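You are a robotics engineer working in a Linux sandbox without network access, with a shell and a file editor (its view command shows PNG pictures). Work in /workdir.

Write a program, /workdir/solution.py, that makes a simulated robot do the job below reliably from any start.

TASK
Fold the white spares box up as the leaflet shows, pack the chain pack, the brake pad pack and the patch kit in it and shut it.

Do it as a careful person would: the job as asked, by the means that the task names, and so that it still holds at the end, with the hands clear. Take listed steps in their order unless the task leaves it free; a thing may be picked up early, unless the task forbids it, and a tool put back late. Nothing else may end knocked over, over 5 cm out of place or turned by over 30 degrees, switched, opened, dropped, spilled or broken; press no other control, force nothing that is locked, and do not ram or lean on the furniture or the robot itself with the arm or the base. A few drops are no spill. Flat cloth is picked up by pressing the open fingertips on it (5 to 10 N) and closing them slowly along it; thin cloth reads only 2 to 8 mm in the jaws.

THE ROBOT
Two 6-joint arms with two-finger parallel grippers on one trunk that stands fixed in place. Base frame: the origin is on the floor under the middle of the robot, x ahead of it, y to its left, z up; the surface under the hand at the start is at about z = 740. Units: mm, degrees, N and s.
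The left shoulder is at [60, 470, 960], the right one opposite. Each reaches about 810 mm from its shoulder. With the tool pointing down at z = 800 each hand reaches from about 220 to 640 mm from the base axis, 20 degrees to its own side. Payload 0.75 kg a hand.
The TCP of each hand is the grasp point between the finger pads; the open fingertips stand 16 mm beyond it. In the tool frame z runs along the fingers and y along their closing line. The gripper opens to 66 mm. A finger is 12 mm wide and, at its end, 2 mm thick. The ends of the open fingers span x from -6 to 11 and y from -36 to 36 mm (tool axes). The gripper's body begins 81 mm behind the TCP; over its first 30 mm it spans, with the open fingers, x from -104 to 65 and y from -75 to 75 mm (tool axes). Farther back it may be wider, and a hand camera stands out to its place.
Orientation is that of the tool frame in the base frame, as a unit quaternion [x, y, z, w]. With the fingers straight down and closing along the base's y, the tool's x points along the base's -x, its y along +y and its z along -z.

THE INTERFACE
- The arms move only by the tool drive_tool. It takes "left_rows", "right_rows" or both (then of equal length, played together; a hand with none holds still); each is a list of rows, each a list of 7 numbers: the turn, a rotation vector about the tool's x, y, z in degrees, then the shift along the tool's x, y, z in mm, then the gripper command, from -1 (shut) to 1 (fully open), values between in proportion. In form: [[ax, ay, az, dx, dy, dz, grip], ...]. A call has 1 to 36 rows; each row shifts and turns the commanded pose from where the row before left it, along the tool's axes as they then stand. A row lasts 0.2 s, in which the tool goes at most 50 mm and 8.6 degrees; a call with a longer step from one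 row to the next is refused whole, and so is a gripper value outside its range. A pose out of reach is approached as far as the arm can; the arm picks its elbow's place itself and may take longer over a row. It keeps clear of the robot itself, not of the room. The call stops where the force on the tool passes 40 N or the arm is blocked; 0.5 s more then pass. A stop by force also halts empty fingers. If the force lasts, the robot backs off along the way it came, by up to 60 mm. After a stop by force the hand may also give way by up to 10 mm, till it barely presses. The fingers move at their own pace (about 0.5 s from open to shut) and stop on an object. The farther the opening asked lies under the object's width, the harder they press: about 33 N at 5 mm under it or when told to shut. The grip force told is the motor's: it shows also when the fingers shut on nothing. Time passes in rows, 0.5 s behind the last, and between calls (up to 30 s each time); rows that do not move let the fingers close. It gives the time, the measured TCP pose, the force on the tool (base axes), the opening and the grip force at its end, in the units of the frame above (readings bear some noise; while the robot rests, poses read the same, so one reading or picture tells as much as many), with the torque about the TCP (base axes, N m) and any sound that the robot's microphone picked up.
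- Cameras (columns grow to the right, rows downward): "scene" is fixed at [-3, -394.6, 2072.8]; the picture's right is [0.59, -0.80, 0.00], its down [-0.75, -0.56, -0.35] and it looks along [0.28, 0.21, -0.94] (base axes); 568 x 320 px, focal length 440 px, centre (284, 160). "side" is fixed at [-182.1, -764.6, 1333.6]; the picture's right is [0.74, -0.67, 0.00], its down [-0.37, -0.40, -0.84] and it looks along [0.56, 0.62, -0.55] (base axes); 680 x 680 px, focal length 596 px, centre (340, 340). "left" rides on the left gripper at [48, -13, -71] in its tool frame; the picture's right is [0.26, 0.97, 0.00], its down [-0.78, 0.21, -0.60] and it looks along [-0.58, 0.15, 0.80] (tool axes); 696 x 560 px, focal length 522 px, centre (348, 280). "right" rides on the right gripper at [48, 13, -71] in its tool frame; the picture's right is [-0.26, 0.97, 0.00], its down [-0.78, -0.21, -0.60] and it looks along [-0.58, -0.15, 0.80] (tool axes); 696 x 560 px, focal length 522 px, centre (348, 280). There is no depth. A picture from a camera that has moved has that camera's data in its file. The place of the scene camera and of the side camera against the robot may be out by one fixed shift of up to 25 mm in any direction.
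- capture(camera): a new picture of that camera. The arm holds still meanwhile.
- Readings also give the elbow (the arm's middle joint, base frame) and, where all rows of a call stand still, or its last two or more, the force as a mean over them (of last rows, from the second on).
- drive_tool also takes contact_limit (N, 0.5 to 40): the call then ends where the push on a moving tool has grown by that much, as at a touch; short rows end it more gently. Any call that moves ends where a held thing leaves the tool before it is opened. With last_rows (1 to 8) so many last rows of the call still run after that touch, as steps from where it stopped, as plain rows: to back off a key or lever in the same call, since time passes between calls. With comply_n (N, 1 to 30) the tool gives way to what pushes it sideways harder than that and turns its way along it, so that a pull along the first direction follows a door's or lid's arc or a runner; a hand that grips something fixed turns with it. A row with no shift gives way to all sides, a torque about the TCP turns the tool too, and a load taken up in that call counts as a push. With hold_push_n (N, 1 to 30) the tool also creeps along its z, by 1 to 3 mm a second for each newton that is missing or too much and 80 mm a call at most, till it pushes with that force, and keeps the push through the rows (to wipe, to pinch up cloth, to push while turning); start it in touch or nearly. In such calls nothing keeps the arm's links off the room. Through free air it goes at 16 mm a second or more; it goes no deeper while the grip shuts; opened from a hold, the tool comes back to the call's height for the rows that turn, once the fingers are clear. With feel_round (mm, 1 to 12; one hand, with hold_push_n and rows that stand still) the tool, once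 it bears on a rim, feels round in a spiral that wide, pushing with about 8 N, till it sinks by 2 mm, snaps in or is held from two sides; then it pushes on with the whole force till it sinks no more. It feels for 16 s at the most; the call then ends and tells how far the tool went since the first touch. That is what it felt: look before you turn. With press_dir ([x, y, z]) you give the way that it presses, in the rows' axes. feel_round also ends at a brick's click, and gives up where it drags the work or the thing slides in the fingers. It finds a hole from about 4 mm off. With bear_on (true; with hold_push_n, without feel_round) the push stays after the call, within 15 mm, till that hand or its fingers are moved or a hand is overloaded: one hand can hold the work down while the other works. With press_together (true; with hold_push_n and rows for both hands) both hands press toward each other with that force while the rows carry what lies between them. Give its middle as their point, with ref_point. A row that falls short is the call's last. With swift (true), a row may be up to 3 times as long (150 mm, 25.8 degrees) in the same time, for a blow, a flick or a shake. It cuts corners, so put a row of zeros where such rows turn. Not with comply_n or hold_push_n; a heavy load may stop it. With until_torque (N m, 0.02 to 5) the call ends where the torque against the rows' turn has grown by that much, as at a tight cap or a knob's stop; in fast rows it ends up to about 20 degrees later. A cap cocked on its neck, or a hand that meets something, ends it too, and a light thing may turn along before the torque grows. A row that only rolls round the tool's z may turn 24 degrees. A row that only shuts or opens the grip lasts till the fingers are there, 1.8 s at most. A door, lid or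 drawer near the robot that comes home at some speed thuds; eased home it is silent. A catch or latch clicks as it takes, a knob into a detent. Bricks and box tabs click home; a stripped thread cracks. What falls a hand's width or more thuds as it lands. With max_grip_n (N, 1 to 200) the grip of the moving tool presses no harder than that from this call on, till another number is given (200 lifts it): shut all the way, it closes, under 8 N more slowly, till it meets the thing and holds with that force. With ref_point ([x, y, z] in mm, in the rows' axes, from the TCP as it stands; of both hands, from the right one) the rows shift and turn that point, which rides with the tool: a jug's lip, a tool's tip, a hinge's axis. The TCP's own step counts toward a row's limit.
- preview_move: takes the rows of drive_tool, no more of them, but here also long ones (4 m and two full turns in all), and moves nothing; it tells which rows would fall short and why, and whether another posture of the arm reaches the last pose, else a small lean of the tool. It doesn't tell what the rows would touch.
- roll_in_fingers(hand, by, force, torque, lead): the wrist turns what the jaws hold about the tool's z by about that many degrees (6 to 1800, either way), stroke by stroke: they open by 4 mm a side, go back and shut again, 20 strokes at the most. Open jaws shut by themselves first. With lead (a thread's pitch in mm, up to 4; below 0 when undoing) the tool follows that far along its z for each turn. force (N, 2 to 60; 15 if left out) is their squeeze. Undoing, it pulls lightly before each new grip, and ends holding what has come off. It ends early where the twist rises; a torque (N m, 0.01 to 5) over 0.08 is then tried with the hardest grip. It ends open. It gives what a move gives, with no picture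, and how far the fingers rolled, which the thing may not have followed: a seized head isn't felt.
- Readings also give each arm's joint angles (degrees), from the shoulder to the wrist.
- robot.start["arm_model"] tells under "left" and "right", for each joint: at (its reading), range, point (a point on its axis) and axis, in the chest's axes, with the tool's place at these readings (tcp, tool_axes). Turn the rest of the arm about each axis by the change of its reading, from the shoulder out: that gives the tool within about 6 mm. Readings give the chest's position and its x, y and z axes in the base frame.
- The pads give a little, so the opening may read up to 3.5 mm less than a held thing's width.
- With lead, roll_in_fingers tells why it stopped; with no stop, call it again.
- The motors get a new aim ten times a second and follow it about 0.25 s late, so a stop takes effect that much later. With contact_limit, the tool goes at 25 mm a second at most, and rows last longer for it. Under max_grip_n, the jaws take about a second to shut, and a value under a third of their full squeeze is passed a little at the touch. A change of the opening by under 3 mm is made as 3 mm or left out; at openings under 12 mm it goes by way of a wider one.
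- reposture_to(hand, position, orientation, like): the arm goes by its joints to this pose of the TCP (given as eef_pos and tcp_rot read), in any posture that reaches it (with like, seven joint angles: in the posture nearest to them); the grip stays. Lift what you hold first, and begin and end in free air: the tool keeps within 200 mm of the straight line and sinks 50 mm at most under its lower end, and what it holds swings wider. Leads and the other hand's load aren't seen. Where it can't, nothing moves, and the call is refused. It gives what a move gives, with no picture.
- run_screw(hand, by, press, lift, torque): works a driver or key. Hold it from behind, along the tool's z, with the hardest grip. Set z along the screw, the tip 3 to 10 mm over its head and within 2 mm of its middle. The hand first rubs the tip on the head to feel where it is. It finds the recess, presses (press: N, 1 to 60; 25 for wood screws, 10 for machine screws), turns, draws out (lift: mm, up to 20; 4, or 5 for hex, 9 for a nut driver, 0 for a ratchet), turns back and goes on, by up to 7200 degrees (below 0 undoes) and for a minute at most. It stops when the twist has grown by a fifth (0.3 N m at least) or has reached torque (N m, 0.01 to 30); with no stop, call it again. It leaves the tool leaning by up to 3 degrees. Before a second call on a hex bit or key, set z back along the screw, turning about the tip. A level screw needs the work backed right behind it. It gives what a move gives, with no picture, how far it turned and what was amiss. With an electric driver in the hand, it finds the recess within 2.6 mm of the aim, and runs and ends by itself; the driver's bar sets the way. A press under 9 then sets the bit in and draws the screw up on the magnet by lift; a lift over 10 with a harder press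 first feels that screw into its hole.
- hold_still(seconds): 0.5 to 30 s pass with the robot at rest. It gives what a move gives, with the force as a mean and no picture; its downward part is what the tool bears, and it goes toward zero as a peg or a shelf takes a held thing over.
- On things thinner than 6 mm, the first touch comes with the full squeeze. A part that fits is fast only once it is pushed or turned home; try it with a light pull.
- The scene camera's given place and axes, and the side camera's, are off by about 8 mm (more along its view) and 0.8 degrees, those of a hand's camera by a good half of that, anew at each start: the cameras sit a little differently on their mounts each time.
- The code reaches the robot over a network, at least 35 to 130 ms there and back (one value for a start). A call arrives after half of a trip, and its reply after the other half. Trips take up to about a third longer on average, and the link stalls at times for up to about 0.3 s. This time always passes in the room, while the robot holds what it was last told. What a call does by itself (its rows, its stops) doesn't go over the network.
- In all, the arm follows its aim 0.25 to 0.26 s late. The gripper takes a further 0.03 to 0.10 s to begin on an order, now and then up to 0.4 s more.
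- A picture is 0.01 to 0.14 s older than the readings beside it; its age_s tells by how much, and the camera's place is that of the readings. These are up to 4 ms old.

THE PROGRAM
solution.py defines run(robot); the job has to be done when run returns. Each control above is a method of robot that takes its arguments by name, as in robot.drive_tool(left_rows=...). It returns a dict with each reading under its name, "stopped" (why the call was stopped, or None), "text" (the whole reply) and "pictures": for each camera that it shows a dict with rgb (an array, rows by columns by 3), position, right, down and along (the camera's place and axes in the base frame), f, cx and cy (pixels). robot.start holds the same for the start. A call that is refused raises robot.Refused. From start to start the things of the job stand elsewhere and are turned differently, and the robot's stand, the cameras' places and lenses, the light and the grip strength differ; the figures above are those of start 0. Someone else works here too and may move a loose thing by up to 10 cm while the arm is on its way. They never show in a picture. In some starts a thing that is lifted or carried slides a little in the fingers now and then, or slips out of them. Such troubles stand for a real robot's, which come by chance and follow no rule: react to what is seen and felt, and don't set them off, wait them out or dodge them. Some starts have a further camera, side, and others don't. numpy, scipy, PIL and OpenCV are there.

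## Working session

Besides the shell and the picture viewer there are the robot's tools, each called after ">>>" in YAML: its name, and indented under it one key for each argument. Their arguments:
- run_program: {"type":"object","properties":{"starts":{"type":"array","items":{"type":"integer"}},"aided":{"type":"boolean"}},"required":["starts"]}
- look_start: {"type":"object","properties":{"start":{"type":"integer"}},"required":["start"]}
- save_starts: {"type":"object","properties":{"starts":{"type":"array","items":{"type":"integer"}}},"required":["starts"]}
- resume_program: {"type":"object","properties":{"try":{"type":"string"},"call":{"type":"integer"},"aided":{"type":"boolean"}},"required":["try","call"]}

Start 0 reads:
time_s: 0.0
left_eef_pos: [346.4, 66.1, 985.9]
left_tcp_rot: [0.001, 1.0, 0.009, -0.006]
left_wrist_force: [0.5, 0.2, 1.2]
left_wrist_torque: [0.0, -0.03, -0.04]
left_finger_gap: 66.1
left_grip_force: 0.1
left_joint angles: [54.7, 29.5, 0.0, 61.6, 0.0, 90.1, 54.5]
left_elbow: [175.0, 307.0, 1192.1]
right_eef_pos: [386.0, -259.4, 995.7]
right_tcp_rot: [-0.002, 1.0, -0.005, -0.009]
right_wrist_force: [0.6, 0.3, 0.1]
right_wrist_torque: [-0.03, 0.0, 0.01]
right_finger_gap: 66.1
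right_grip_force: 0.1
right_joint angles: [32.9, 7.3, 0.0, 93.1, 0.0, 80.7, 32.6]
right_elbow: [142.0, -416.9, 1249.8]
chest position: [-0.1, -0.0, 960.0]
chest axes: [[1.0, 0.0, 0.0], [0.0, 1.0, 0.0], [0.0, 0.0, 1.0]]
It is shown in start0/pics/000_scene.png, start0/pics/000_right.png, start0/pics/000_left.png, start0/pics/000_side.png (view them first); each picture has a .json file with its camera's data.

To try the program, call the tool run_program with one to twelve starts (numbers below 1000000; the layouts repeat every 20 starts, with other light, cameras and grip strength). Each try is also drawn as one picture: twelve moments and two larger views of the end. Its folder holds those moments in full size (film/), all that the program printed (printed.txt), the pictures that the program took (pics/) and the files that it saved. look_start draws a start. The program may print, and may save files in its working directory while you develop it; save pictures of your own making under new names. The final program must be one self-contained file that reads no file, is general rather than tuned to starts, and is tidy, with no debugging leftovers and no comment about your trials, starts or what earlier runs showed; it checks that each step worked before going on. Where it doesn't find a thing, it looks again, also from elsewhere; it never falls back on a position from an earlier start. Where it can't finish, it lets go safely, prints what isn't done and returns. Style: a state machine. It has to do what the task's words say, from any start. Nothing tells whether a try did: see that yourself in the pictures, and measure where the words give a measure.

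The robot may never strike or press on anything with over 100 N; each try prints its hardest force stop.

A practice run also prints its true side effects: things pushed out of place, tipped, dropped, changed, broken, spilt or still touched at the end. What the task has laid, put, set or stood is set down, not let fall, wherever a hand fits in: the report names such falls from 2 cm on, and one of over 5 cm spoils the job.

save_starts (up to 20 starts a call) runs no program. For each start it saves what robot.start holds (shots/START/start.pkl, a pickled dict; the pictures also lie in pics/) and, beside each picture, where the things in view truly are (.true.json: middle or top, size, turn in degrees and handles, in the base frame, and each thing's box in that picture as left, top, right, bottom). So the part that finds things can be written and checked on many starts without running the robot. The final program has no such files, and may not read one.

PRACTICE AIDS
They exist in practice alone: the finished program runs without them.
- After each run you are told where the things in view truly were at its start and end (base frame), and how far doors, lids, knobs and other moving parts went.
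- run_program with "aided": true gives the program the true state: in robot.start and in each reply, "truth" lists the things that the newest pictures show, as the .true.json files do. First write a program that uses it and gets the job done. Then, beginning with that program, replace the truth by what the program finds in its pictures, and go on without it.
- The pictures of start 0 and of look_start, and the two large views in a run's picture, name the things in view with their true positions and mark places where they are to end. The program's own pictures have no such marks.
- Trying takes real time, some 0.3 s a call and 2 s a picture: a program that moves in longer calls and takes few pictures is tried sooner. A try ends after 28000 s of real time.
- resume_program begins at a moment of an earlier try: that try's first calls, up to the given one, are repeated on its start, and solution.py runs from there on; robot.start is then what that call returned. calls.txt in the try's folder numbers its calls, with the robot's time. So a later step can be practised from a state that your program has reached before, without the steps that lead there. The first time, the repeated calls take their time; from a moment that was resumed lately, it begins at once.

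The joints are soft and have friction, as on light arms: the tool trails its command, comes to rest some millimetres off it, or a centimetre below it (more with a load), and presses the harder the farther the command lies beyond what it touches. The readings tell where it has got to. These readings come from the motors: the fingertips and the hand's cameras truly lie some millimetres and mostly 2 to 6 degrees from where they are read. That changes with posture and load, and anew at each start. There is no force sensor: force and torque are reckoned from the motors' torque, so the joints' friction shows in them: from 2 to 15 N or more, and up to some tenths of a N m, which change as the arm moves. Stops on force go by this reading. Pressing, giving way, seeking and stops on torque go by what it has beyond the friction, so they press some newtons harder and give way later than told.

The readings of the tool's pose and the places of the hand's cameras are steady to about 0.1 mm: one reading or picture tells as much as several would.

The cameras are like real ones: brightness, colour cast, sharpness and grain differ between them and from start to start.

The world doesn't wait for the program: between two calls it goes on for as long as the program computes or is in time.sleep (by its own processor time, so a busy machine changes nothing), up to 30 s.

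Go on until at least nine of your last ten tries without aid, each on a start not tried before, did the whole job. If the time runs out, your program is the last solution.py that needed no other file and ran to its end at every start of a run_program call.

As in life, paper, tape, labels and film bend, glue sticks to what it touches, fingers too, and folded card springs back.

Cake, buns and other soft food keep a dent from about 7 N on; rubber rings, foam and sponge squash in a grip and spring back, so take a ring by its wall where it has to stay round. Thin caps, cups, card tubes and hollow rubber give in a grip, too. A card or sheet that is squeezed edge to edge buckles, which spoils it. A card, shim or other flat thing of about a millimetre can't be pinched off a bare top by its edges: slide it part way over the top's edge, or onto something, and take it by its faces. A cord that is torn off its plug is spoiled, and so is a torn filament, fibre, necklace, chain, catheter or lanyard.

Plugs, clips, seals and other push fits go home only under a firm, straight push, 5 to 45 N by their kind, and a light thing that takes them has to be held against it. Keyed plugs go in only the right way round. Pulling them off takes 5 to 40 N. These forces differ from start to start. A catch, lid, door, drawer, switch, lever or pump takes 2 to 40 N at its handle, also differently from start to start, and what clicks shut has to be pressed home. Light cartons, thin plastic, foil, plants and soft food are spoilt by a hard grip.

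```bash
cd /workdir; ls -laR . | head -50; cat start0/pics/*.json; nproc; free -g
```

```text
.:
total 16
drwxr-xr-x  4 agent agent 4096 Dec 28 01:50 .
drwxr-xr-x 22 root  root  4096 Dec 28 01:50 ..
drwxr-xr-x  2 agent agent 4096 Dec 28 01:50 pics
drwxr-xr-x  3 agent agent 4096 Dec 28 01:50 start0

./pics:
total 8
drwxr-xr-x 2 agent agent 4096 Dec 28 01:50 .
drwxr-xr-x 4 agent agent 4096 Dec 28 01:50 ..

./start0:
total 12
drwxr-xr-x 3 agent agent 4096 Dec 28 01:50 .
drwxr-xr-x 4 agent agent 4096 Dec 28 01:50 ..
drwxr-xr-x 2 agent agent 4096 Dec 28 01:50 pics

./start0/pics:
total 1916
drwxr-xr-x 2 agent agent   4096 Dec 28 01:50 .
drwxr-xr-x 3 agent agent   4096 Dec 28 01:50 ..
-rw-r--r-- 1 agent agent    193 Jan  1  1970 000_left.json
-rw-r--r-- 1 agent agent 493179 Jan  1  1970 000_left.png
-rw-r--r-- 1 agent agent    199 Jan  1  1970 000_right.json
-rw-r--r-- 1 agent agent 478360 Jan  1  1970 000_right.png
-rw-r--r-- 1 agent agent    194 Jan  1  1970 000_scene.json
-rw-r--r-- 1 agent agent 299150 Jan  1  1970 000_scene.png
-rw-r--r-- 1 agent agent    196 Jan  1  1970 000_side.json
-rw-r--r-- 1 agent agent 658329 Jan  1  1970 000_side.png
{"position": [299.9, 52.4, 1057.3], "right": [-0.254, 0.967, 0.0221], "down": [0.7832, 0.1921, 0.5913], "along": [0.5675, 0.1675, -0.8061], "f": 522.0, "cx": 348.0, "cy": 280.0, "age_s": 0.038}{"position": [339.1, -246.9, 1066.9], "right": [0.2525, 0.9675, -0.0138], "down": [0.7861, -0.1968, 0.5858], "along": [0.5641, -0.1588, -0.8103], "f": 522.0, "cx": 348.0, "cy": 280.0, "age_s": 0.029}{"position": [-3.0, -394.6, 2072.8], "right": [0.5945, -0.8041, 0.0], "down": [-0.7543, -0.5576, -0.3465], "along": [0.2786, 0.206, -0.938], "f": 439.6, "cx": 284.0, "cy": 160.0, "age_s": 0.093}{"position": [-182.1, -764.6, 1333.6], "right": [0.7385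, -0.6743, 0.0], "down": [-0.369, -0.4041, -0.837], "along": [0.5644, 0.6181, -0.5472], "f": 595.7, "cx": 340.0, "cy": 340.0, "age_s": 0.065}2
               total        used        free      shared  buff/cache   available
Mem:               3           0           3           0           0           3
Swap:              0           0           0
```

View /workdir/start0/pics/000_scene.png

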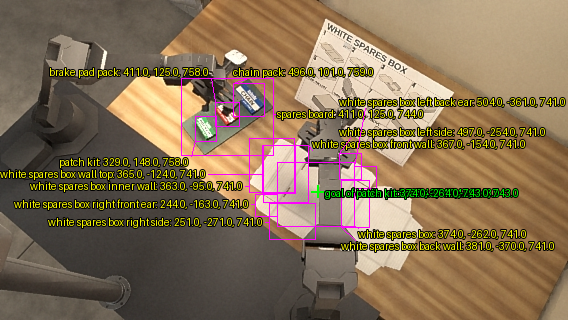

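View /workdir/start0/pics/000_side.png

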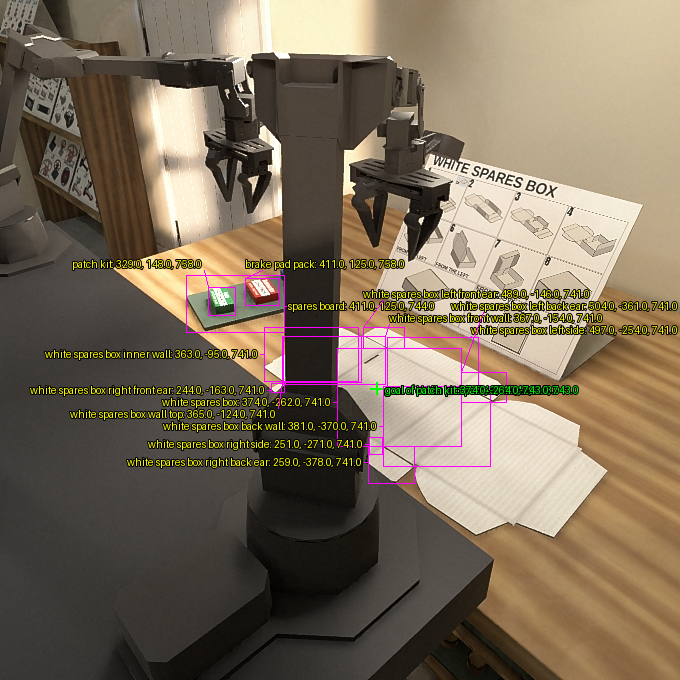

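View /workdir/start0/pics/000_left.png

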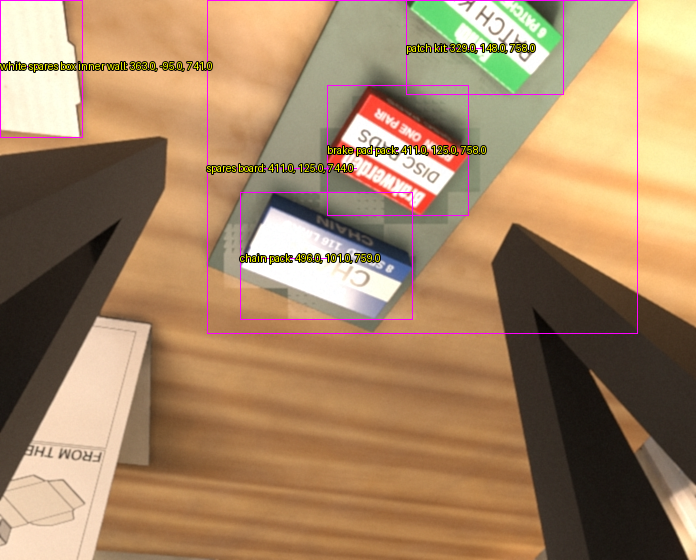

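View /workdir/start0/pics/000_right.png

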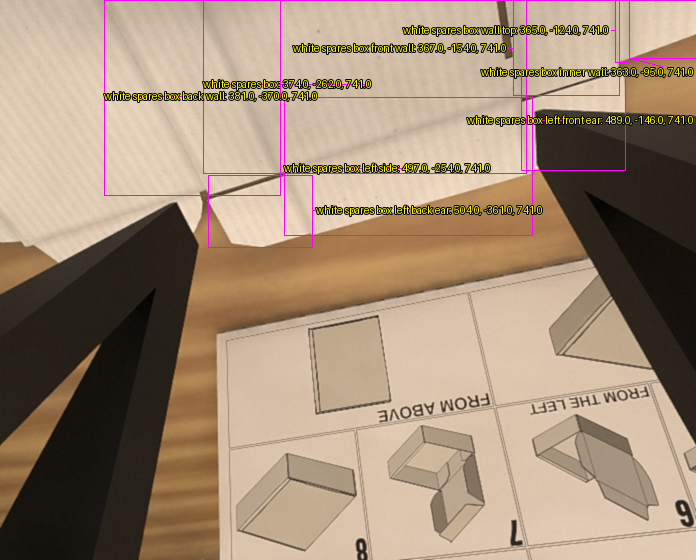

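>>> save_starts:
  starts: [0,1,2,3,4,5,6,7,8,9,10,11,12,13,14,15,16,17,18,19]

```text
shots/0: start.pkl, pics/000_scene.true.json, pics/000_right.true.json, pics/000_left.true.json, pics/000_side.true.json
shots/1: start.pkl, pics/000_scene.true.json, pics/000_right.true.json, pics/000_left.true.json, pics/000_side.true.json
shots/2: start.pkl, pics/000_scene.true.json, pics/000_right.true.json, pics/000_left.true.json, pics/000_side.true.json
shots/3: start.pkl, pics/000_scene.true.json, pics/000_right.true.json, pics/000_left.true.json, pics/000_side.true.json
shots/4: start.pkl, pics/000_scene.true.json, pics/000_right.true.json, pics/000_left.true.json, pics/000_side.true.json
shots/5: start.pkl, pics/000_scene.true.json, pics/000_right.true.json, pics/000_left.true.json, pics/000_side.true.json
shots/6: start.pkl, pics/000_scene.true.json, pics/000_right.true.json, pics/000_left.true.json, pics/000_side.true.json
shots/7: start.pkl, pics/000_scene.true.json, pics/000_right.true.json, pics/000_left.true.json, pics/000_side.true.json
shots/8: start.pkl, pics/000_scene.true.json, pics/000_right.true.json, pics/000_left.true.json, pics/000_side.true.json
shots/9: start.pkl, pics/000_scene.true.json, pics/000_right.true.json, pics/000_left.true.json, pics/000_side.true.json
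shots/10: start.pkl, pics/000_scene.true.json, pics/000_right.true.json, pics/000_left.true.json, pics/000_side.true.json
shots/11: start.pkl, pics/000_scene.true.json, pics/000_right.true.json, pics/000_left.true.json, pics/000_side.true.json
shots/12: start.pkl, pics/000_scene.true.json, pics/000_right.true.json, pics/000_left.true.json, pics/000_side.true.json
shots/13: start.pkl, pics/000_scene.true.json, pics/000_right.true.json, pics/000_left.true.json, pics/000_side.true.json
shots/14: start.pkl, pics/000_scene.true.json, pics/000_right.true.json, pics/000_left.true.json, pics/000_side.true.json
shots/15: start.pkl, pics/000_scene.true.json, pics/000_right.true.json, pics/000_left.true.json, pics/000_side.true.json
shots/16: start.pkl, pics/000_scene.true.json, pics/000_right.true.json, pics/000_left.true.json, pics/000_side.true.json
shots/17: start.pkl, pics/000_scene.true.json, pics/000_right.true.json, pics/000_left.true.json, pics/000_side.true.json
shots/18: start.pkl, pics/000_scene.true.json, pics/000_right.true.json, pics/000_left.true.json, pics/000_side.true.json
shots/19: start.pkl, pics/000_scene.true.json, pics/000_right.true.json, pics/000_left.true.json, pics/000_side.true.json
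```

```bash
cd /workdir; ls shots/0 shots/0/pics; cat shots/0/pics/000_scene.true.json; echo; cat shots/0/pics/000_side.true.json; python3 -c "
import pickle
d=pickle.load(open('shots/0/start.pkl','rb'))
for k,v in d.items():
    if k!='pictures': print(k,v)
"; python3 --version; pip list 2>/dev/null
```

```text
shots/0:
pics
start.pkl

shots/0/pics:
000_left.json
000_left.png
000_left.true.json
000_right.json
000_right.png
000_right.true.json
000_scene.json
000_scene.png
000_scene.true.json
000_side.json
000_side.png
000_side.true.json
{"time_s": 0.0, "things": [{"name": "white spares box", "centre": [374.0, -262.0, 741.0], "size": [193.0, 163.0, 3.0], "yaw": -176.0, "tilt": 0, "foot_top_z": [740.0, 743.0], "box": [277, 162, 354, 226]}, {"name": "chain pack", "centre": [496.0, 101.0, 759.0], "size": [105.0, 52.0, 20.0], "yaw": -104.0, "tilt": 0, "foot_top_z": [749.0, 769.0], "box": [233, 83, 264, 116]}, {"name": "white spares box inside", "top": [374.0, -264.0, 743.0], "size": [166.0, 126.0], "yaw": -176.0}, {"name": "brake pad pack", "centre": [411.0, 125.0, 758.0], "size": [70.0, 48.0, 18.0], "yaw": -108.0, "tilt": 0, "foot_top_z": [749.0, 767.0], "box": [215, 102, 239, 126]}, {"name": "patch kit", "centre": [329.0, 148.0, 758.0], "size": [75.0, 36.0, 19.0], "yaw": -111.0, "tilt": 0, "foot_top_z": [749.0, 768.0], "box": [195, 116, 216, 141]}, {"name": "spares board", "centre": [411.0, 125.0, 744.0], "size": [140.0, 280.0, 9.0], "yaw": -106.0, "tilt": 0, "foot_top_z": [740.0, 749.0], "box": [181, 78, 273, 155]}, {"name": "white spares box front wall", "centre": [367.0, -154.0, 741.0], "moves": "turns", "axis": [1.0, 0.07, 0.0], "pivot": [368.0, -181.0, 741.0], "now": -0.0, "shut_open": [90.0, 0.0], "box": [263, 145, 308, 202]}, {"name": "white spares box left side",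 "centre": [497.0, -254.0, 741.0], "moves": "turns", "axis": [0.07, -1.0, 0.0], "pivot": [470.0, -256.0, 741.0], "now": 0.0, "shut_open": [90.0, 0.0], "box": [339, 153, 361, 179]}, {"name": "white spares box back wall", "centre": [381.0, -370.0, 741.0], "moves": "turns", "axis": [-1.0, -0.07, 0.0], "pivot": [380.0, -344.0, 741.0], "now": -0.0, "shut_open": [90.0, 0.0], "box": [341, 180, 369, 227]}, {"name": "white spares box right side", "centre": [251.0, -271.0, 741.0], "moves": "turns", "axis": [-0.07, 1.0, 0.0], "pivot": [278.0, -269.0, 741.0], "now": 0.0, "shut_open": [90.0, 0.0], "box": [269, 203, 315, 239]}, {"name": "white spares box wall top", "centre": [365.0, -124.0, 741.0], "moves": "turns", "axis": [1.0, 0.07, 0.0], "pivot": [365.0, -128.0, 741.0], "now": -0.0, "shut_open": [90.0, 0.0], "box": [262, 145, 295, 193]}, {"name": "white spares box inner wall", "centre": [363.0, -95.0, 741.0], "handles": [[361.0, -77.0, 741.0]], "moves": "turns", "axis": [1.0, 0.07, 0.0], "pivot": [364.0, -121.0, 741.0], "now": -0.0, "shut_open": [90.0, 0.0], "box": [249, 138, 294, 192]}, {"name": "white spares box left front ear", "centre": [489.0, -146.0, 741.0], "handles": [[477.0, -125.0, 741.0]], "moves": "turns", "axis": [1.0, 0.07, 0.0], "pivot": [492.0, -176.0, 741.0], "now": -0.0, "shut_open": [90.0, 0.0]}, {"name": "white spares box left back ear", "centre": [504.0, -361.0, 741.0], "handles": [[495.0, -384.0, 741.0]], "moves": "turns", "axis": [-1.0, -0.07, 0.0], "pivot": [503.0, -332.0, 741.0], "now": 0.0, "shut_open": [90.0, 0.0], "box": [354, 166, 376, 188]}, {"name": "white spares box right front ear", "centre": [244.0, -163.0, 741.0], "handles": [[247.0, -140.0, 741.0]], "moves": "turns", "axis": [1.0, 0.07, 0.0], "pivot": [245.0, -193.0, 741.0], "now": -0.0, "shut_open":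 [90.0, 0.0], "box": [255, 194, 277, 216]}, {"name": "white spares box right back ear", "centre": [259.0, -378.0, 741.0], "handles": [[265.0, -400.0, 741.0]], "moves": "turns", "axis": [-1.0, -0.07, 0.0], "pivot": [256.0, -349.0, 741.0], "now": 0.0, "shut_open": [90.0, 0.0]}]}
{"time_s": 0.0, "things": [{"name": "white spares box", "centre": [374.0, -262.0, 741.0], "size": [193.0, 163.0, 3.0], "yaw": -176.0, "tilt": 0, "foot_top_z": [740.0, 743.0], "box": [337, 348, 461, 446]}, {"name": "chain pack", "centre": [496.0, 101.0, 759.0], "size": [105.0, 52.0, 20.0], "yaw": -104.0, "tilt": 0, "foot_top_z": [749.0, 769.0]}, {"name": "white spares box inside", "top": [374.0, -264.0, 743.0], "size": [166.0, 126.0], "yaw": -176.0}, {"name": "brake pad pack", "centre": [411.0, 125.0, 758.0], "size": [70.0, 48.0, 18.0], "yaw": -108.0, "tilt": 0, "foot_top_z": [749.0, 767.0], "box": [245, 278, 279, 305]}, {"name": "patch kit", "centre": [329.0, 148.0, 758.0], "size": [75.0, 36.0, 19.0], "yaw": -111.0, "tilt": 0, "foot_top_z": [749.0, 768.0], "box": [208, 287, 235, 315]}, {"name": "spares board", "centre": [411.0, 125.0, 744.0], "size": [140.0, 280.0, 9.0], "yaw": -106.0, "tilt": 0, "foot_top_z": [740.0, 749.0], "box": [186, 275, 284, 332]}, {"name": "white spares box front wall", "centre": [367.0, -154.0, 741.0], "moves": "turns", "axis": [1.0, 0.07, 0.0], "pivot": [368.0, -181.0, 741.0], "now": -0.0, "shut_open": [90.0, 0.0], "box": [283, 336, 385, 384]}, {"name": "white spares box left side", "centre": [497.0, -254.0, 741.0], "moves": "turns", "axis": [0.07, -1.0, 0.0], "pivot": [470.0, -256.0, 741.0], "now": 0.0, "shut_open": [90.0, 0.0], "box": [387, 337, 478, 386]}, {"name": "white spares box back wall", "centre": [381.0, -370.0, 741.0], "moves": "turns", "axis": [-1.0, -0.07, 0.0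], "pivot": [380.0, -344.0, 741.0], "now": -0.0, "shut_open": [90.0, 0.0], "box": [383, 386, 490, 466]}, {"name": "white spares box right side", "centre": [251.0, -271.0, 741.0], "moves": "turns", "axis": [-0.07, 1.0, 0.0], "pivot": [278.0, -269.0, 741.0], "now": 0.0, "shut_open": [90.0, 0.0], "box": [369, 437, 382, 454]}, {"name": "white spares box wall top", "centre": [365.0, -124.0, 741.0], "moves": "turns", "axis": [1.0, 0.07, 0.0], "pivot": [365.0, -128.0, 741.0], "now": -0.0, "shut_open": [90.0, 0.0], "box": [282, 336, 361, 382]}, {"name": "white spares box inner wall", "centre": [363.0, -95.0, 741.0], "handles": [[361.0, -77.0, 741.0]], "moves": "turns", "axis": [1.0, 0.07, 0.0], "pivot": [364.0, -121.0, 741.0], "now": -0.0, "shut_open": [90.0, 0.0], "box": [264, 327, 358, 381]}, {"name": "white spares box left front ear", "centre": [489.0, -146.0, 741.0], "handles": [[477.0, -125.0, 741.0]], "moves": "turns", "axis": [1.0, 0.07, 0.0], "pivot": [492.0, -176.0, 741.0], "now": -0.0, "shut_open": [90.0, 0.0], "box": [363, 327, 404, 348]}, {"name": "white spares box left back ear", "centre": [504.0, -361.0, 741.0], "handles": [[495.0, -384.0, 741.0]], "moves": "turns", "axis": [-1.0, -0.07, 0.0], "pivot": [503.0, -332.0, 741.0], "now": 0.0, "shut_open": [90.0, 0.0], "box": [461, 372, 506, 402]}, {"name": "white spares box right front ear", "centre": [244.0, -163.0, 741.0], "handles": [[247.0, -140.0, 741.0]], "moves": "turns", "axis": [1.0, 0.07, 0.0], "pivot": [245.0, -193.0, 741.0], "now": -0.0, "shut_open": [90.0, 0.0], "box": [271, 383, 284, 392]}, {"name": "white spares box right back ear", "centre": [259.0, -378.0, 741.0], "handles": [[265.0, -400.0, 741.0]], "moves": "turns", "axis": [-1.0, -0.07, 0.0], "pivot": [256.0, -349.0, 741.0], "now": 0.0, "shut_open":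 [90.0, 0.0], "box": [368, 446, 414, 483]}]}stopped None
text time_s: 0.0
left_eef_pos: [346.4, 66.1, 985.9]
left_tcp_rot: [0.001, 1.0, 0.009, -0.006]
left_wrist_force: [0.5, 0.2, 1.2]
left_wrist_torque: [0.0, -0.03, -0.04]
left_finger_gap: 66.1
left_grip_force: 0.1
left_joint angles: [54.7, 29.5, 0.0, 61.6, 0.0, 90.1, 54.5]
left_elbow: [175.0, 307.0, 1192.1]
right_eef_pos: [386.0, -259.4, 995.7]
right_tcp_rot: [-0.002, 1.0, -0.005, -0.009]
right_wrist_force: [0.6, 0.3, 0.1]
right_wrist_torque: [-0.03, 0.0, 0.01]
right_finger_gap: 66.1
right_grip_force: 0.1
right_joint angles: [32.9, 7.3, 0.0, 93.1, 0.0, 80.7, 32.6]
right_elbow: [142.0, -416.9, 1249.8]
chest position: [-0.1, -0.0, 960.0]
chest axes: [[1.0, 0.0, 0.0], [0.0, 1.0, 0.0], [0.0, 0.0, 1.0]]
time_s 0.0
left_eef_pos [346.4, 66.1, 985.9]
left_tcp_rot [0.001, 1.0, 0.009, -0.006]
left_wrist_force [0.5, 0.2, 1.2]
left_wrist_torque [0.0, -0.03, -0.04]
left_finger_gap 66.1
left_grip_force 0.1
left_joint angles [54.7, 29.5, 0.0, 61.6, 0.0, 90.1, 54.5]
left_elbow [175.0, 307.0, 1192.1]
right_eef_pos [386.0, -259.4, 995.7]
right_tcp_rot [-0.002, 1.0, -0.005, -0.009]
right_wrist_force [0.6, 0.3, 0.1]
right_wrist_torque [-0.03, 0.0, 0.01]
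right_finger_gap 66.1
right_grip_force 0.1
right_joint angles [32.9, 7.3, 0.0, 93.1, 0.0, 80.7, 32.6]
right_elbow [142.0, -416.9, 1249.8]
chest position [-0.1, -0.0, 960.0]
chest axes [[1.0, 0.0, 0.0], [0.0, 1.0, 0.0], [0.0, 0.0, 1.0]]
arm_model {'left': {'at': [54.66, 29.51, 0.0, 61.64, 0.01, 90.15, 54.49], 'range': [[-175.0, 175.0], [-104.0, 70.0], [0.0, 0.0], [2.0, 178.0], [-175.0, 175.0], [-105.0, 126.0], [-175.0, 175.0]], 'point': [[60.0, 470.0, -48.0], [60.0, 470.0, 0.0], [60.0, 470.0, 0.0], [175.4, 307.2, 231.7], [291.1, 144.0, 227.7], [348.9, 62.5, 225.7], [347.5, 64.4, 121.0]], 'axis': [[0.0, 0.0, -1.0], [0.8158, 0.5784, 0.0], [0.0, 0.0, 0.0], [0.8158, 0.5784, 0.0], [-0.5782, 0.8156, 0.0201], [0.8158, 0.5784, -0.0001], [0.0133, -0.0184, 0.9997]], 'slides': [False, False, False, False, False, False, False], 'tcp': [346.3, 66.2, 26.0], 'tool_axes': [[-0.9999, 0.0021, 0.0125], [0.0024, 0.9998, 0.0184], [-0.0125, 0.0184, -0.9998]]}, 'right': {'at': [32.86, 7.33, 0.0, 93.14, 0.03, 80.74, 32.62], 'range': [[-175.0, 175.0], [-104.0, 70.0], [0.0, 0.0], [2.0, 178.0], [-175.0, 175.0], [-105.0, 126.0], [-175.0, 175.0]], 'point': [[60.0, -470.0, -48.1], [60.0, -470.0, 0.0], [60.0, -470.0, 0.0], [141.8, -417.2, 290.0], [307.0, -310.5, 253.6], [389.6, -257.1, 235.5], [387.7, -258.3, 130.7]], 'axis': [[0.0, 0.0, 1.0], [-0.5426, 0.84, 0.0], [0.0, 0.0, 0.0], [-0.5426, 0.84, 0.0], [0.826, 0.5335, -0.1816], [-0.5425, 0.8401, 0.0005], [-0.0179, -0.0109, -0.9998]], 'slides': [False, False, False, False, False, False, False], 'tcp': [386.1, -259.3, 35.8], 'tool_axes': [[-0.9998, -0.0031, 0.0171], [-0.0033, 0.9999, -0.0109], [-0.0171, -0.0109, -0.9998]]}}
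Python 3.13.15
```

```bash
cd /workdir; mkdir -p tmp; python3 -c "
from PIL import Image
import pickle
W=Image.new('RGB',(568*3,320*4))
for i in range(12):
    d=pickle.load(open(f'shots/{i}/start.pkl','rb'))
    print(i,list(d['pictures']),d['pictures']['scene']['rgb'].shape,d['pictures']['scene']['position'],d['pictures']['scene']['f'], d['left_eef_pos'],d['right_eef_pos'],d['chest position'] if 'chest position' in d else '')
    W.paste(Image.fromarray(d['pictures']['scene']['rgb']),((i%3)*568,(i//3)*320))
W.save('tmp/scenes.png')
"
```

```text
0 ['scene', 'right', 'left', 'side'] (320, 568, 3) [  -3.  -394.6 2072.8] 439.6 [346.4, 66.1, 985.9] [386.0, -259.4, 995.7] [-0.1, -0.0, 960.0]
1 ['scene', 'right', 'left', 'side'] (320, 568, 3) [ 159.1 -109.1 1751.2] 377.7 [321.9, 267.4, 1073.0] [286.2, -29.8, 1063.9] [0.1, 0.1, 960.1]
2 ['scene', 'right', 'left', 'side'] (320, 568, 3) [-114.3 -298.9 2029.4] 439.6 [338.2, 102.4, 1041.7] [315.5, -160.3, 1029.5] [0.1, -0.0, 960.1]
3 ['scene', 'right', 'left', 'side'] (320, 568, 3) [ 426.4 -305.7 1757. ] 281.2 [345.7, 71.9, 982.4] [355.7, -219.5, 1061.9] [0.0, -0.0, 960.0]
4 ['scene', 'right', 'left', 'side'] (320, 568, 3) [ 121.3    5.2 1742.5] 321.7 [349.9, 48.3, 1025.6] [339.4, -293.4, 1049.4] [0.0, 0.2, 960.0]
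5 ['scene', 'right', 'left', 'side'] (320, 568, 3) [ 237.9  197.7 1767.7] 277.1 [407.1, 300.0, 971.6] [277.8, -77.6, 1056.1] [-0.1, 0.0, 959.8]
6 ['scene', 'right', 'left', 'side'] (320, 568, 3) [  28.5 -129.2 1659.2] 362.0 [279.8, 74.5, 1053.0] [348.7, -286.0, 1003.1] [0.1, 0.1, 959.9]
7 ['scene', 'right', 'left', 'side'] (320, 568, 3) [ 328.5   10.9 2098.7] 439.6 [349.2, 51.7, 989.0] [300.6, -186.5, 1074.3] [-0.0, -0.0, 960.1]
8 ['scene', 'right', 'left', 'side'] (320, 568, 3) [   6.6 -361.3 2064.6] 439.6 [320.7, 150.0, 1063.3] [320.4, -147.7, 1030.3] [-0.1, -0.0, 960.0]
9 ['scene', 'right', 'left', 'side'] (320, 568, 3) [ 210.2 -453.1 1730.2] 301.2 [341.3, 93.2, 1042.3] [356.4, -217.6, 1003.8] [-0.0, 0.0, 959.8]
10 ['scene', 'right', 'left', 'side'] (320, 568, 3) [  22.5 -602.7 2057.9] 439.6 [339.3, 97.4, 992.4] [318.1, -154.4, 1048.7] [-0.1, 0.1, 959.8]
11 ['scene', 'right', 'left', 'side'] (320, 568, 3) [-125.  -398.7 2036.7] 439.6 [347.7, 59.5, 1030.3] [409.7, -239.0, 976.4] [-0.1, 0.1, 960.1]
```

View /workdir/tmp/scenes.png

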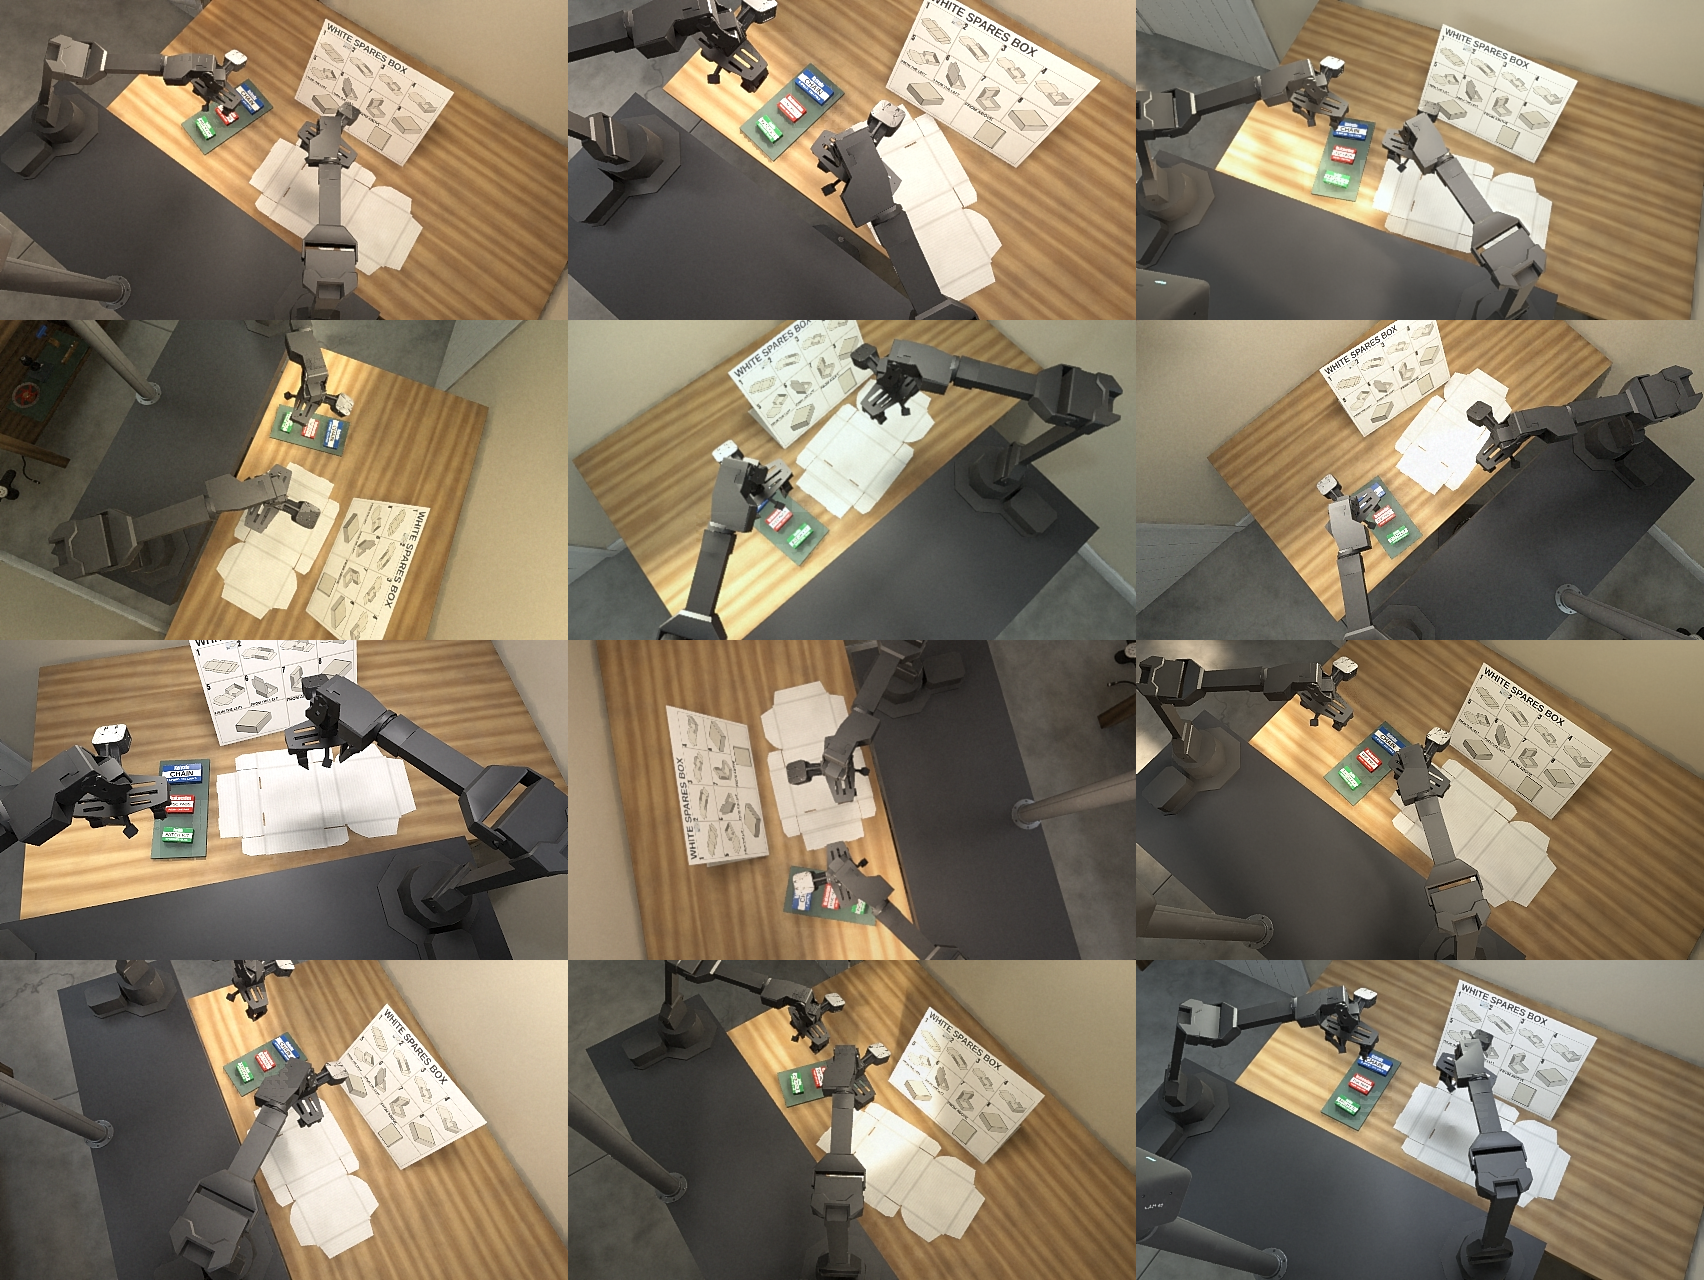

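```bash
cd /workdir; python3 -c "
import json,glob
for i in range(20):
    T={}
    for f in glob.glob(f'shots/{i}/pics/*.true.json'):
        for t in json.load(open(f))['things']: T[t['name']]=t
    print(i)
    for n,t in T.items():
        if 'size' in t: print('   ',n,t.get('centre',t.get('top')),t['size'],t['yaw'])
    print('   ',[n.replace('white spares box ','') for n in T if 'size' not in T[n]])
"; python3 -c "import cv2,scipy,numpy,PIL;print(cv2.__version__,scipy.__version__,numpy.__version__,PIL.__version__)"; python3 -c "import matplotlib"; python3 -c "import mujoco"
```

```text
0
    white spares box [374.0, -262.0, 741.0] [193.0, 163.0, 3.0] -176.0
    chain pack [496.0, 101.0, 759.0] [105.0, 52.0, 20.0] -104.0
    white spares box inside [374.0, -264.0, 743.0] [166.0, 126.0] -176.0
    brake pad pack [411.0, 125.0, 758.0] [70.0, 48.0, 18.0] -108.0
    patch kit [329.0, 148.0, 758.0] [75.0, 36.0, 19.0] -111.0
    spares board [411.0, 125.0, 744.0] [140.0, 280.0, 9.0] -106.0
    ['front wall', 'left side', 'back wall', 'right side', 'wall top', 'inner wall', 'left front ear', 'left back ear', 'right front ear', 'right back ear']
1
    white spares box [431.0, -94.0, 741.0] [193.0, 163.0, 3.0] 152.0
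    chain pack [488.0, 261.0, 759.0] [105.0, 52.0, 20.0] -96.0
    white spares box inside [430.0, -96.0, 743.0] [166.0, 126.0] 152.0
    brake pad pack [400.0, 273.0, 758.0] [70.0, 48.0, 18.0] -99.0
    patch kit [316.0, 284.0, 758.0] [75.0, 36.0, 19.0] -103.0
    spares board [400.0, 273.0, 744.0] [140.0, 280.0, 9.0] -97.0
    ['right side', 'right back ear', 'right front ear', 'back wall', 'front wall', 'right lid wing', 'wall top', 'inner wall', 'lid', 'left side']
2
    white spares box [361.0, -222.0, 741.0] [193.0, 163.0, 3.0] -175.0
    chain pack [466.0, 124.0, 759.0] [105.0, 52.0, 20.0] -79.0
    white spares box inside [361.0, -224.0, 743.0] [166.0, 126.0] -175.0
    brake pad pack [380.0, 109.0, 758.0] [70.0, 48.0, 18.0] -82.0
    patch kit [296.0, 95.0, 758.0] [75.0, 36.0, 19.0] -86.0
    spares board [380.0, 109.0, 744.0] [140.0, 280.0, 9.0] -80.0
    ['front wall', 'wall top', 'right front ear', 'inner wall', 'right side', 'left front ear', 'left side', 'back wall', 'right back ear', 'left back ear']
3
    white spares box [412.0, -222.0, 741.0] [193.0, 163.0, 3.0] 174.0
    chain pack [454.0, 134.0, 759.0] [105.0, 52.0, 20.0] -82.0
    white spares box inside [411.0, -224.0, 743.0] [166.0, 126.0] 174.0
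    brake pad pack [366.0, 124.0, 758.0] [70.0, 48.0, 18.0] -86.0
    patch kit [282.0, 115.0, 758.0] [75.0, 36.0, 19.0] -89.0
    spares board [366.0, 124.0, 744.0] [140.0, 280.0, 9.0] -84.0
    ['inner wall', 'wall top', 'right front ear', 'front wall', 'right side', 'back wall', 'right back ear', 'left side', 'left front ear', 'left back ear']
4
    white spares box [393.0, -241.0, 741.0] [193.0, 163.0, 3.0] -169.0
    chain pack [471.0, 88.0, 759.0] [105.0, 52.0, 20.0] -78.0
    white spares box inside [394.0, -242.0, 743.0] [166.0, 126.0] -169.0
    brake pad pack [385.0, 72.0, 758.0] [70.0, 48.0, 18.0] -82.0
    patch kit [301.0, 57.0, 758.0] [75.0, 36.0, 19.0] -85.0
    spares board [385.0, 72.0, 744.0] [140.0, 280.0, 9.0] -80.0
    ['inner wall', 'right side', 'right back ear', 'back wall', 'wall top', 'front wall', 'right front ear', 'right lid wing', 'lid', 'left front ear']
5
    white spares box [453.0, -96.0, 741.0] [193.0, 163.0, 3.0] -169.0
    chain pack [480.0, 256.0, 759.0] [105.0, 52.0, 20.0] -94.0
    white spares box inside [453.0, -98.0, 743.0] [166.0, 126.0] -169.0
    brake pad pack [393.0, 264.0, 758.0] [70.0, 48.0, 18.0] -97.0
    patch kit [308.0, 272.0, 758.0] [75.0, 36.0, 19.0] -101.0
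    spares board [393.0, 264.0, 744.0] [140.0, 280.0, 9.0] -95.0
    ['right front ear', 'right side', 'inner wall', 'wall top', 'right back ear', 'front wall', 'left front ear', 'back wall', 'right lid wing', 'left side']
6
    white spares box [384.0, -226.0, 741.0] [193.0, 163.0, 3.0] 176.0
    chain pack [500.0, 50.0, 759.0] [105.0, 52.0, 20.0] -97.0
    white spares box inside [384.0, -228.0, 743.0] [166.0, 126.0] 176.0
    brake pad pack [413.0, 63.0, 758.0] [70.0, 48.0, 18.0] -100.0
    patch kit [329.0, 75.0, 758.0] [75.0, 36.0, 19.0] -104.0
    spares board [413.0, 63.0, 744.0] [140.0, 280.0, 9.0] -98.0
    ['back wall', 'right back ear', 'right side', 'lid', 'left back ear', 'left side', 'right lid wing', 'front wall', 'right front ear', 'wall top']
7
    white spares box [358.0, -241.0, 741.0] [193.0, 163.0, 3.0] -179.0
    chain pack [481.0, 70.0, 759.0] [105.0, 52.0, 20.0] -110.0
    white spares box inside [358.0, -243.0, 743.0] [166.0, 126.0] -179.0
    brake pad pack [400.0, 103.0, 758.0] [70.0, 48.0, 18.0] -114.0
    patch kit [321.0, 134.0, 758.0] [75.0, 36.0, 19.0] -117.0
    spares board [400.0, 103.0, 744.0] [140.0, 280.0, 9.0] -112.0
    ['inner wall', 'wall top', 'front wall', 'right front ear', 'left front ear', 'right side', 'right back ear', 'back wall', 'left side', 'left back ear']
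8
    white spares box [397.0, -220.0, 741.0] [193.0, 163.0, 3.0] 176.0
    chain pack [465.0, 96.0, 759.0] [105.0, 52.0, 20.0] -95.0
    white spares box inside [397.0, -221.0, 743.0] [166.0, 126.0] 176.0
    brake pad pack [377.0, 106.0, 758.0] [70.0, 48.0, 18.0] -98.0
    patch kit [293.0, 116.0, 758.0] [75.0, 36.0, 19.0] -102.0
    spares board [377.0, 106.0, 744.0] [140.0, 280.0, 9.0] -96.0
    ['right front ear', 'front wall', 'right side', 'wall top', 'inner wall', 'right back ear', 'back wall', 'left front ear', 'left side', 'left back ear']
9
    white spares box [362.0, -261.0, 741.0] [193.0, 163.0, 3.0] -177.0
    chain pack [453.0, 101.0, 759.0] [105.0, 52.0, 20.0] -79.0
    white spares box inside [362.0, -262.0, 743.0] [166.0, 126.0] -177.0
    brake pad pack [366.0, 85.0, 758.0] [70.0, 48.0, 18.0] -82.0
    patch kit [282.0, 71.0, 758.0] [75.0, 36.0, 19.0] -85.0
    spares board [366.0, 85.0, 744.0] [140.0, 280.0, 9.0] -80.0
    ['front wall', 'wall top', 'inner wall', 'left side', 'right side', 'left front ear', 'right front ear', 'back wall', 'left back ear', 'right back ear']
10
    white spares box [368.0, -241.0, 741.0] [193.0, 163.0, 3.0] -161.0
    chain pack [449.0, 78.0, 759.0] [105.0, 52.0, 20.0] -106.0
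    white spares box inside [368.0, -242.0, 743.0] [166.0, 126.0] -161.0
    brake pad pack [365.0, 105.0, 758.0] [70.0, 48.0, 18.0] -109.0
    patch kit [284.0, 130.0, 758.0] [75.0, 36.0, 19.0] -113.0
    spares board [365.0, 105.0, 744.0] [140.0, 280.0, 9.0] -107.0
    ['front wall', 'inner wall', 'wall top', 'right front ear', 'left front ear', 'right side', 'left side', 'back wall', 'right back ear', 'left back ear']
11
    white spares box [398.0, -257.0, 741.0] [193.0, 163.0, 3.0] -180.0
    chain pack [472.0, 95.0, 759.0] [105.0, 52.0, 20.0] -88.0
    white spares box inside [398.0, -259.0, 743.0] [166.0, 126.0] -180.0
    brake pad pack [384.0, 95.0, 758.0] [70.0, 48.0, 18.0] -92.0
    patch kit [299.0, 95.0, 758.0] [75.0, 36.0, 19.0] -95.0
    box leaflet [656.0, -284.0, 873.0] [420.0, 193.0, 265.0] -91.0
    spares board [384.0, 95.0, 744.0] [140.0, 280.0, 9.0] -90.0
    ['front wall', 'left side', 'wall top', 'back wall', 'right side', 'left front ear', 'inner wall', 'right front ear', 'left back ear']
12
    white spares box [422.0, -221.0, 741.0] [193.0, 163.0, 3.0] 177.0
    chain pack [494.0, 67.0, 759.0] [105.0, 52.0, 20.0] -102.0
    white spares box inside [422.0, -222.0, 743.0] [166.0, 126.0] 177.0
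    brake pad pack [408.0, 87.0, 758.0] [70.0, 48.0, 18.0] -105.0
    patch kit [326.0, 106.0, 758.0] [75.0, 36.0, 19.0] -109.0
    ['back wall', 'right side', 'right back ear', 'front wall', 'left side', 'left back ear', 'lid', 'right front ear', 'wall top', 'right lid wing', 'left front ear']
13
    white spares box [375.0, -244.0, 741.0] [193.0, 163.0, 3.0] -173.0
    chain pack [452.0, 153.0, 759.0] [105.0, 52.0, 20.0] -69.0
    white spares box inside [375.0, -246.0, 743.0] [166.0, 126.0] -173.0
    brake pad pack [370.0, 123.0, 758.0] [70.0, 48.0, 18.0] -72.0
    patch kit [290.0, 95.0, 758.0] [75.0, 36.0, 19.0] -76.0
    spares board [370.0, 123.0, 744.0] [140.0, 280.0, 9.0] -70.0
    ['back wall', 'left side', 'right side', 'left back ear', 'right back ear', 'front wall', 'inner wall', 'lid', 'wall top', 'left front ear']
14
    white spares box [401.0, -214.0, 741.0] [193.0, 163.0, 3.0] 179.0
    chain pack [487.0, 89.0, 759.0] [105.0, 52.0, 20.0] -79.0
    white spares box inside [401.0, -216.0, 743.0] [166.0, 126.0] 179.0
    brake pad pack [401.0, 74.0, 758.0] [70.0, 48.0, 18.0] -82.0
    patch kit [317.0, 59.0, 758.0] [75.0, 36.0, 19.0] -86.0
    spares board [401.0, 74.0, 744.0] [140.0, 280.0, 9.0] -80.0
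    ['right side', 'back wall', 'front wall', 'right back ear', 'right front ear', 'wall top', 'left side', 'inner wall', 'left back ear', 'left front ear']
15
    white spares box [368.0, -256.0, 741.0] [193.0, 163.0, 3.0] 165.0
    chain pack [477.0, 79.0, 759.0] [105.0, 52.0, 20.0] -111.0
    white spares box inside [368.0, -258.0, 743.0] [166.0, 126.0] 165.0
    brake pad pack [396.0, 113.0, 758.0] [70.0, 48.0, 18.0] -114.0
    patch kit [317.0, 145.0, 758.0] [75.0, 36.0, 19.0] -118.0
    spares board [396.0, 113.0, 744.0] [140.0, 280.0, 9.0] -112.0
    box leaflet [681.0, -264.0, 873.0] [420.0, 193.0, 265.0] -93.0
    ['left back ear', 'left side', 'back wall', 'left lid wing', 'left front ear', 'lid', 'inner wall', 'front wall', 'right front ear']
16
    white spares box [375.0, -236.0, 741.0] [193.0, 163.0, 3.0] -178.0
    chain pack [466.0, 63.0, 759.0] [105.0, 52.0, 20.0] -94.0
    white spares box inside [375.0, -237.0, 743.0] [166.0, 126.0] -178.0
    brake pad pack [379.0, 71.0, 758.0] [70.0, 48.0, 18.0] -97.0
    patch kit [294.0, 79.0, 758.0] [75.0, 36.0, 19.0] -101.0
    spares board [379.0, 71.0, 744.0] [140.0, 280.0, 9.0] -95.0
    box leaflet [693.0, -220.0, 873.0] [420.0, 193.0, 265.0] -89.0
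    ['left back ear', 'back wall', 'left side', 'left lid wing', 'lid', 'right back ear', 'left front ear', 'front wall', 'right side']
17
    white spares box [432.0, -261.0, 741.0] [193.0, 163.0, 3.0] 163.0
    chain pack [490.0, 93.0, 759.0] [105.0, 52.0, 20.0] -96.0
    white spares box inside [432.0, -262.0, 743.0] [166.0, 126.0] 163.0
    brake pad pack [403.0, 105.0, 758.0] [70.0, 48.0, 18.0] -100.0
    patch kit [319.0, 117.0, 758.0] [75.0, 36.0, 19.0] -103.0
    spares board [403.0, 105.0, 744.0] [140.0, 280.0, 9.0] -98.0
    ['right front ear', 'right side', 'front wall', 'wall top', 'inner wall', 'right back ear', 'back wall', 'left front ear', 'left side', 'left back ear']
18
    white spares box [369.0, -249.0, 741.0] [193.0, 163.0, 3.0] 179.0
    chain pack [494.0, 96.0, 759.0] [105.0, 52.0, 20.0] -82.0
    white spares box inside [369.0, -250.0, 743.0] [166.0, 126.0] 179.0
    brake pad pack [406.0, 86.0, 758.0] [70.0, 48.0, 18.0] -86.0
    patch kit [322.0, 77.0, 758.0] [75.0, 36.0, 19.0] -89.0
    spares board [406.0, 86.0, 744.0] [140.0, 280.0, 9.0] -84.0
    ['right front ear', 'front wall', 'right side', 'inner wall', 'wall top', 'right back ear', 'back wall', 'left front ear', 'left side', 'left back ear']
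19
    white spares box [366.0, -224.0, 741.0] [193.0, 163.0, 3.0] -180.0
    chain pack [461.0, 97.0, 759.0] [105.0, 52.0, 20.0] -106.0
    white spares box inside [366.0, -225.0, 743.0] [166.0, 126.0] -180.0
    brake pad pack [377.0, 123.0, 758.0] [70.0, 48.0, 18.0] -110.0
    patch kit [296.0, 149.0, 758.0] [75.0, 36.0, 19.0] -113.0
    spares board [377.0, 123.0, 744.0] [140.0, 280.0, 9.0] -108.0
    ['right front ear', 'front wall', 'right side', 'wall top', 'inner wall', 'right back ear', 'left front ear', 'back wall', 'left side', 'left back ear']
4.12.0 1.16.1 2.3.5 12.3.0Traceback (most recent call last):
  File "<string>", line 1, in <module>
    import matplotlib
ModuleNotFoundError: No module named 'matplotlib'
```

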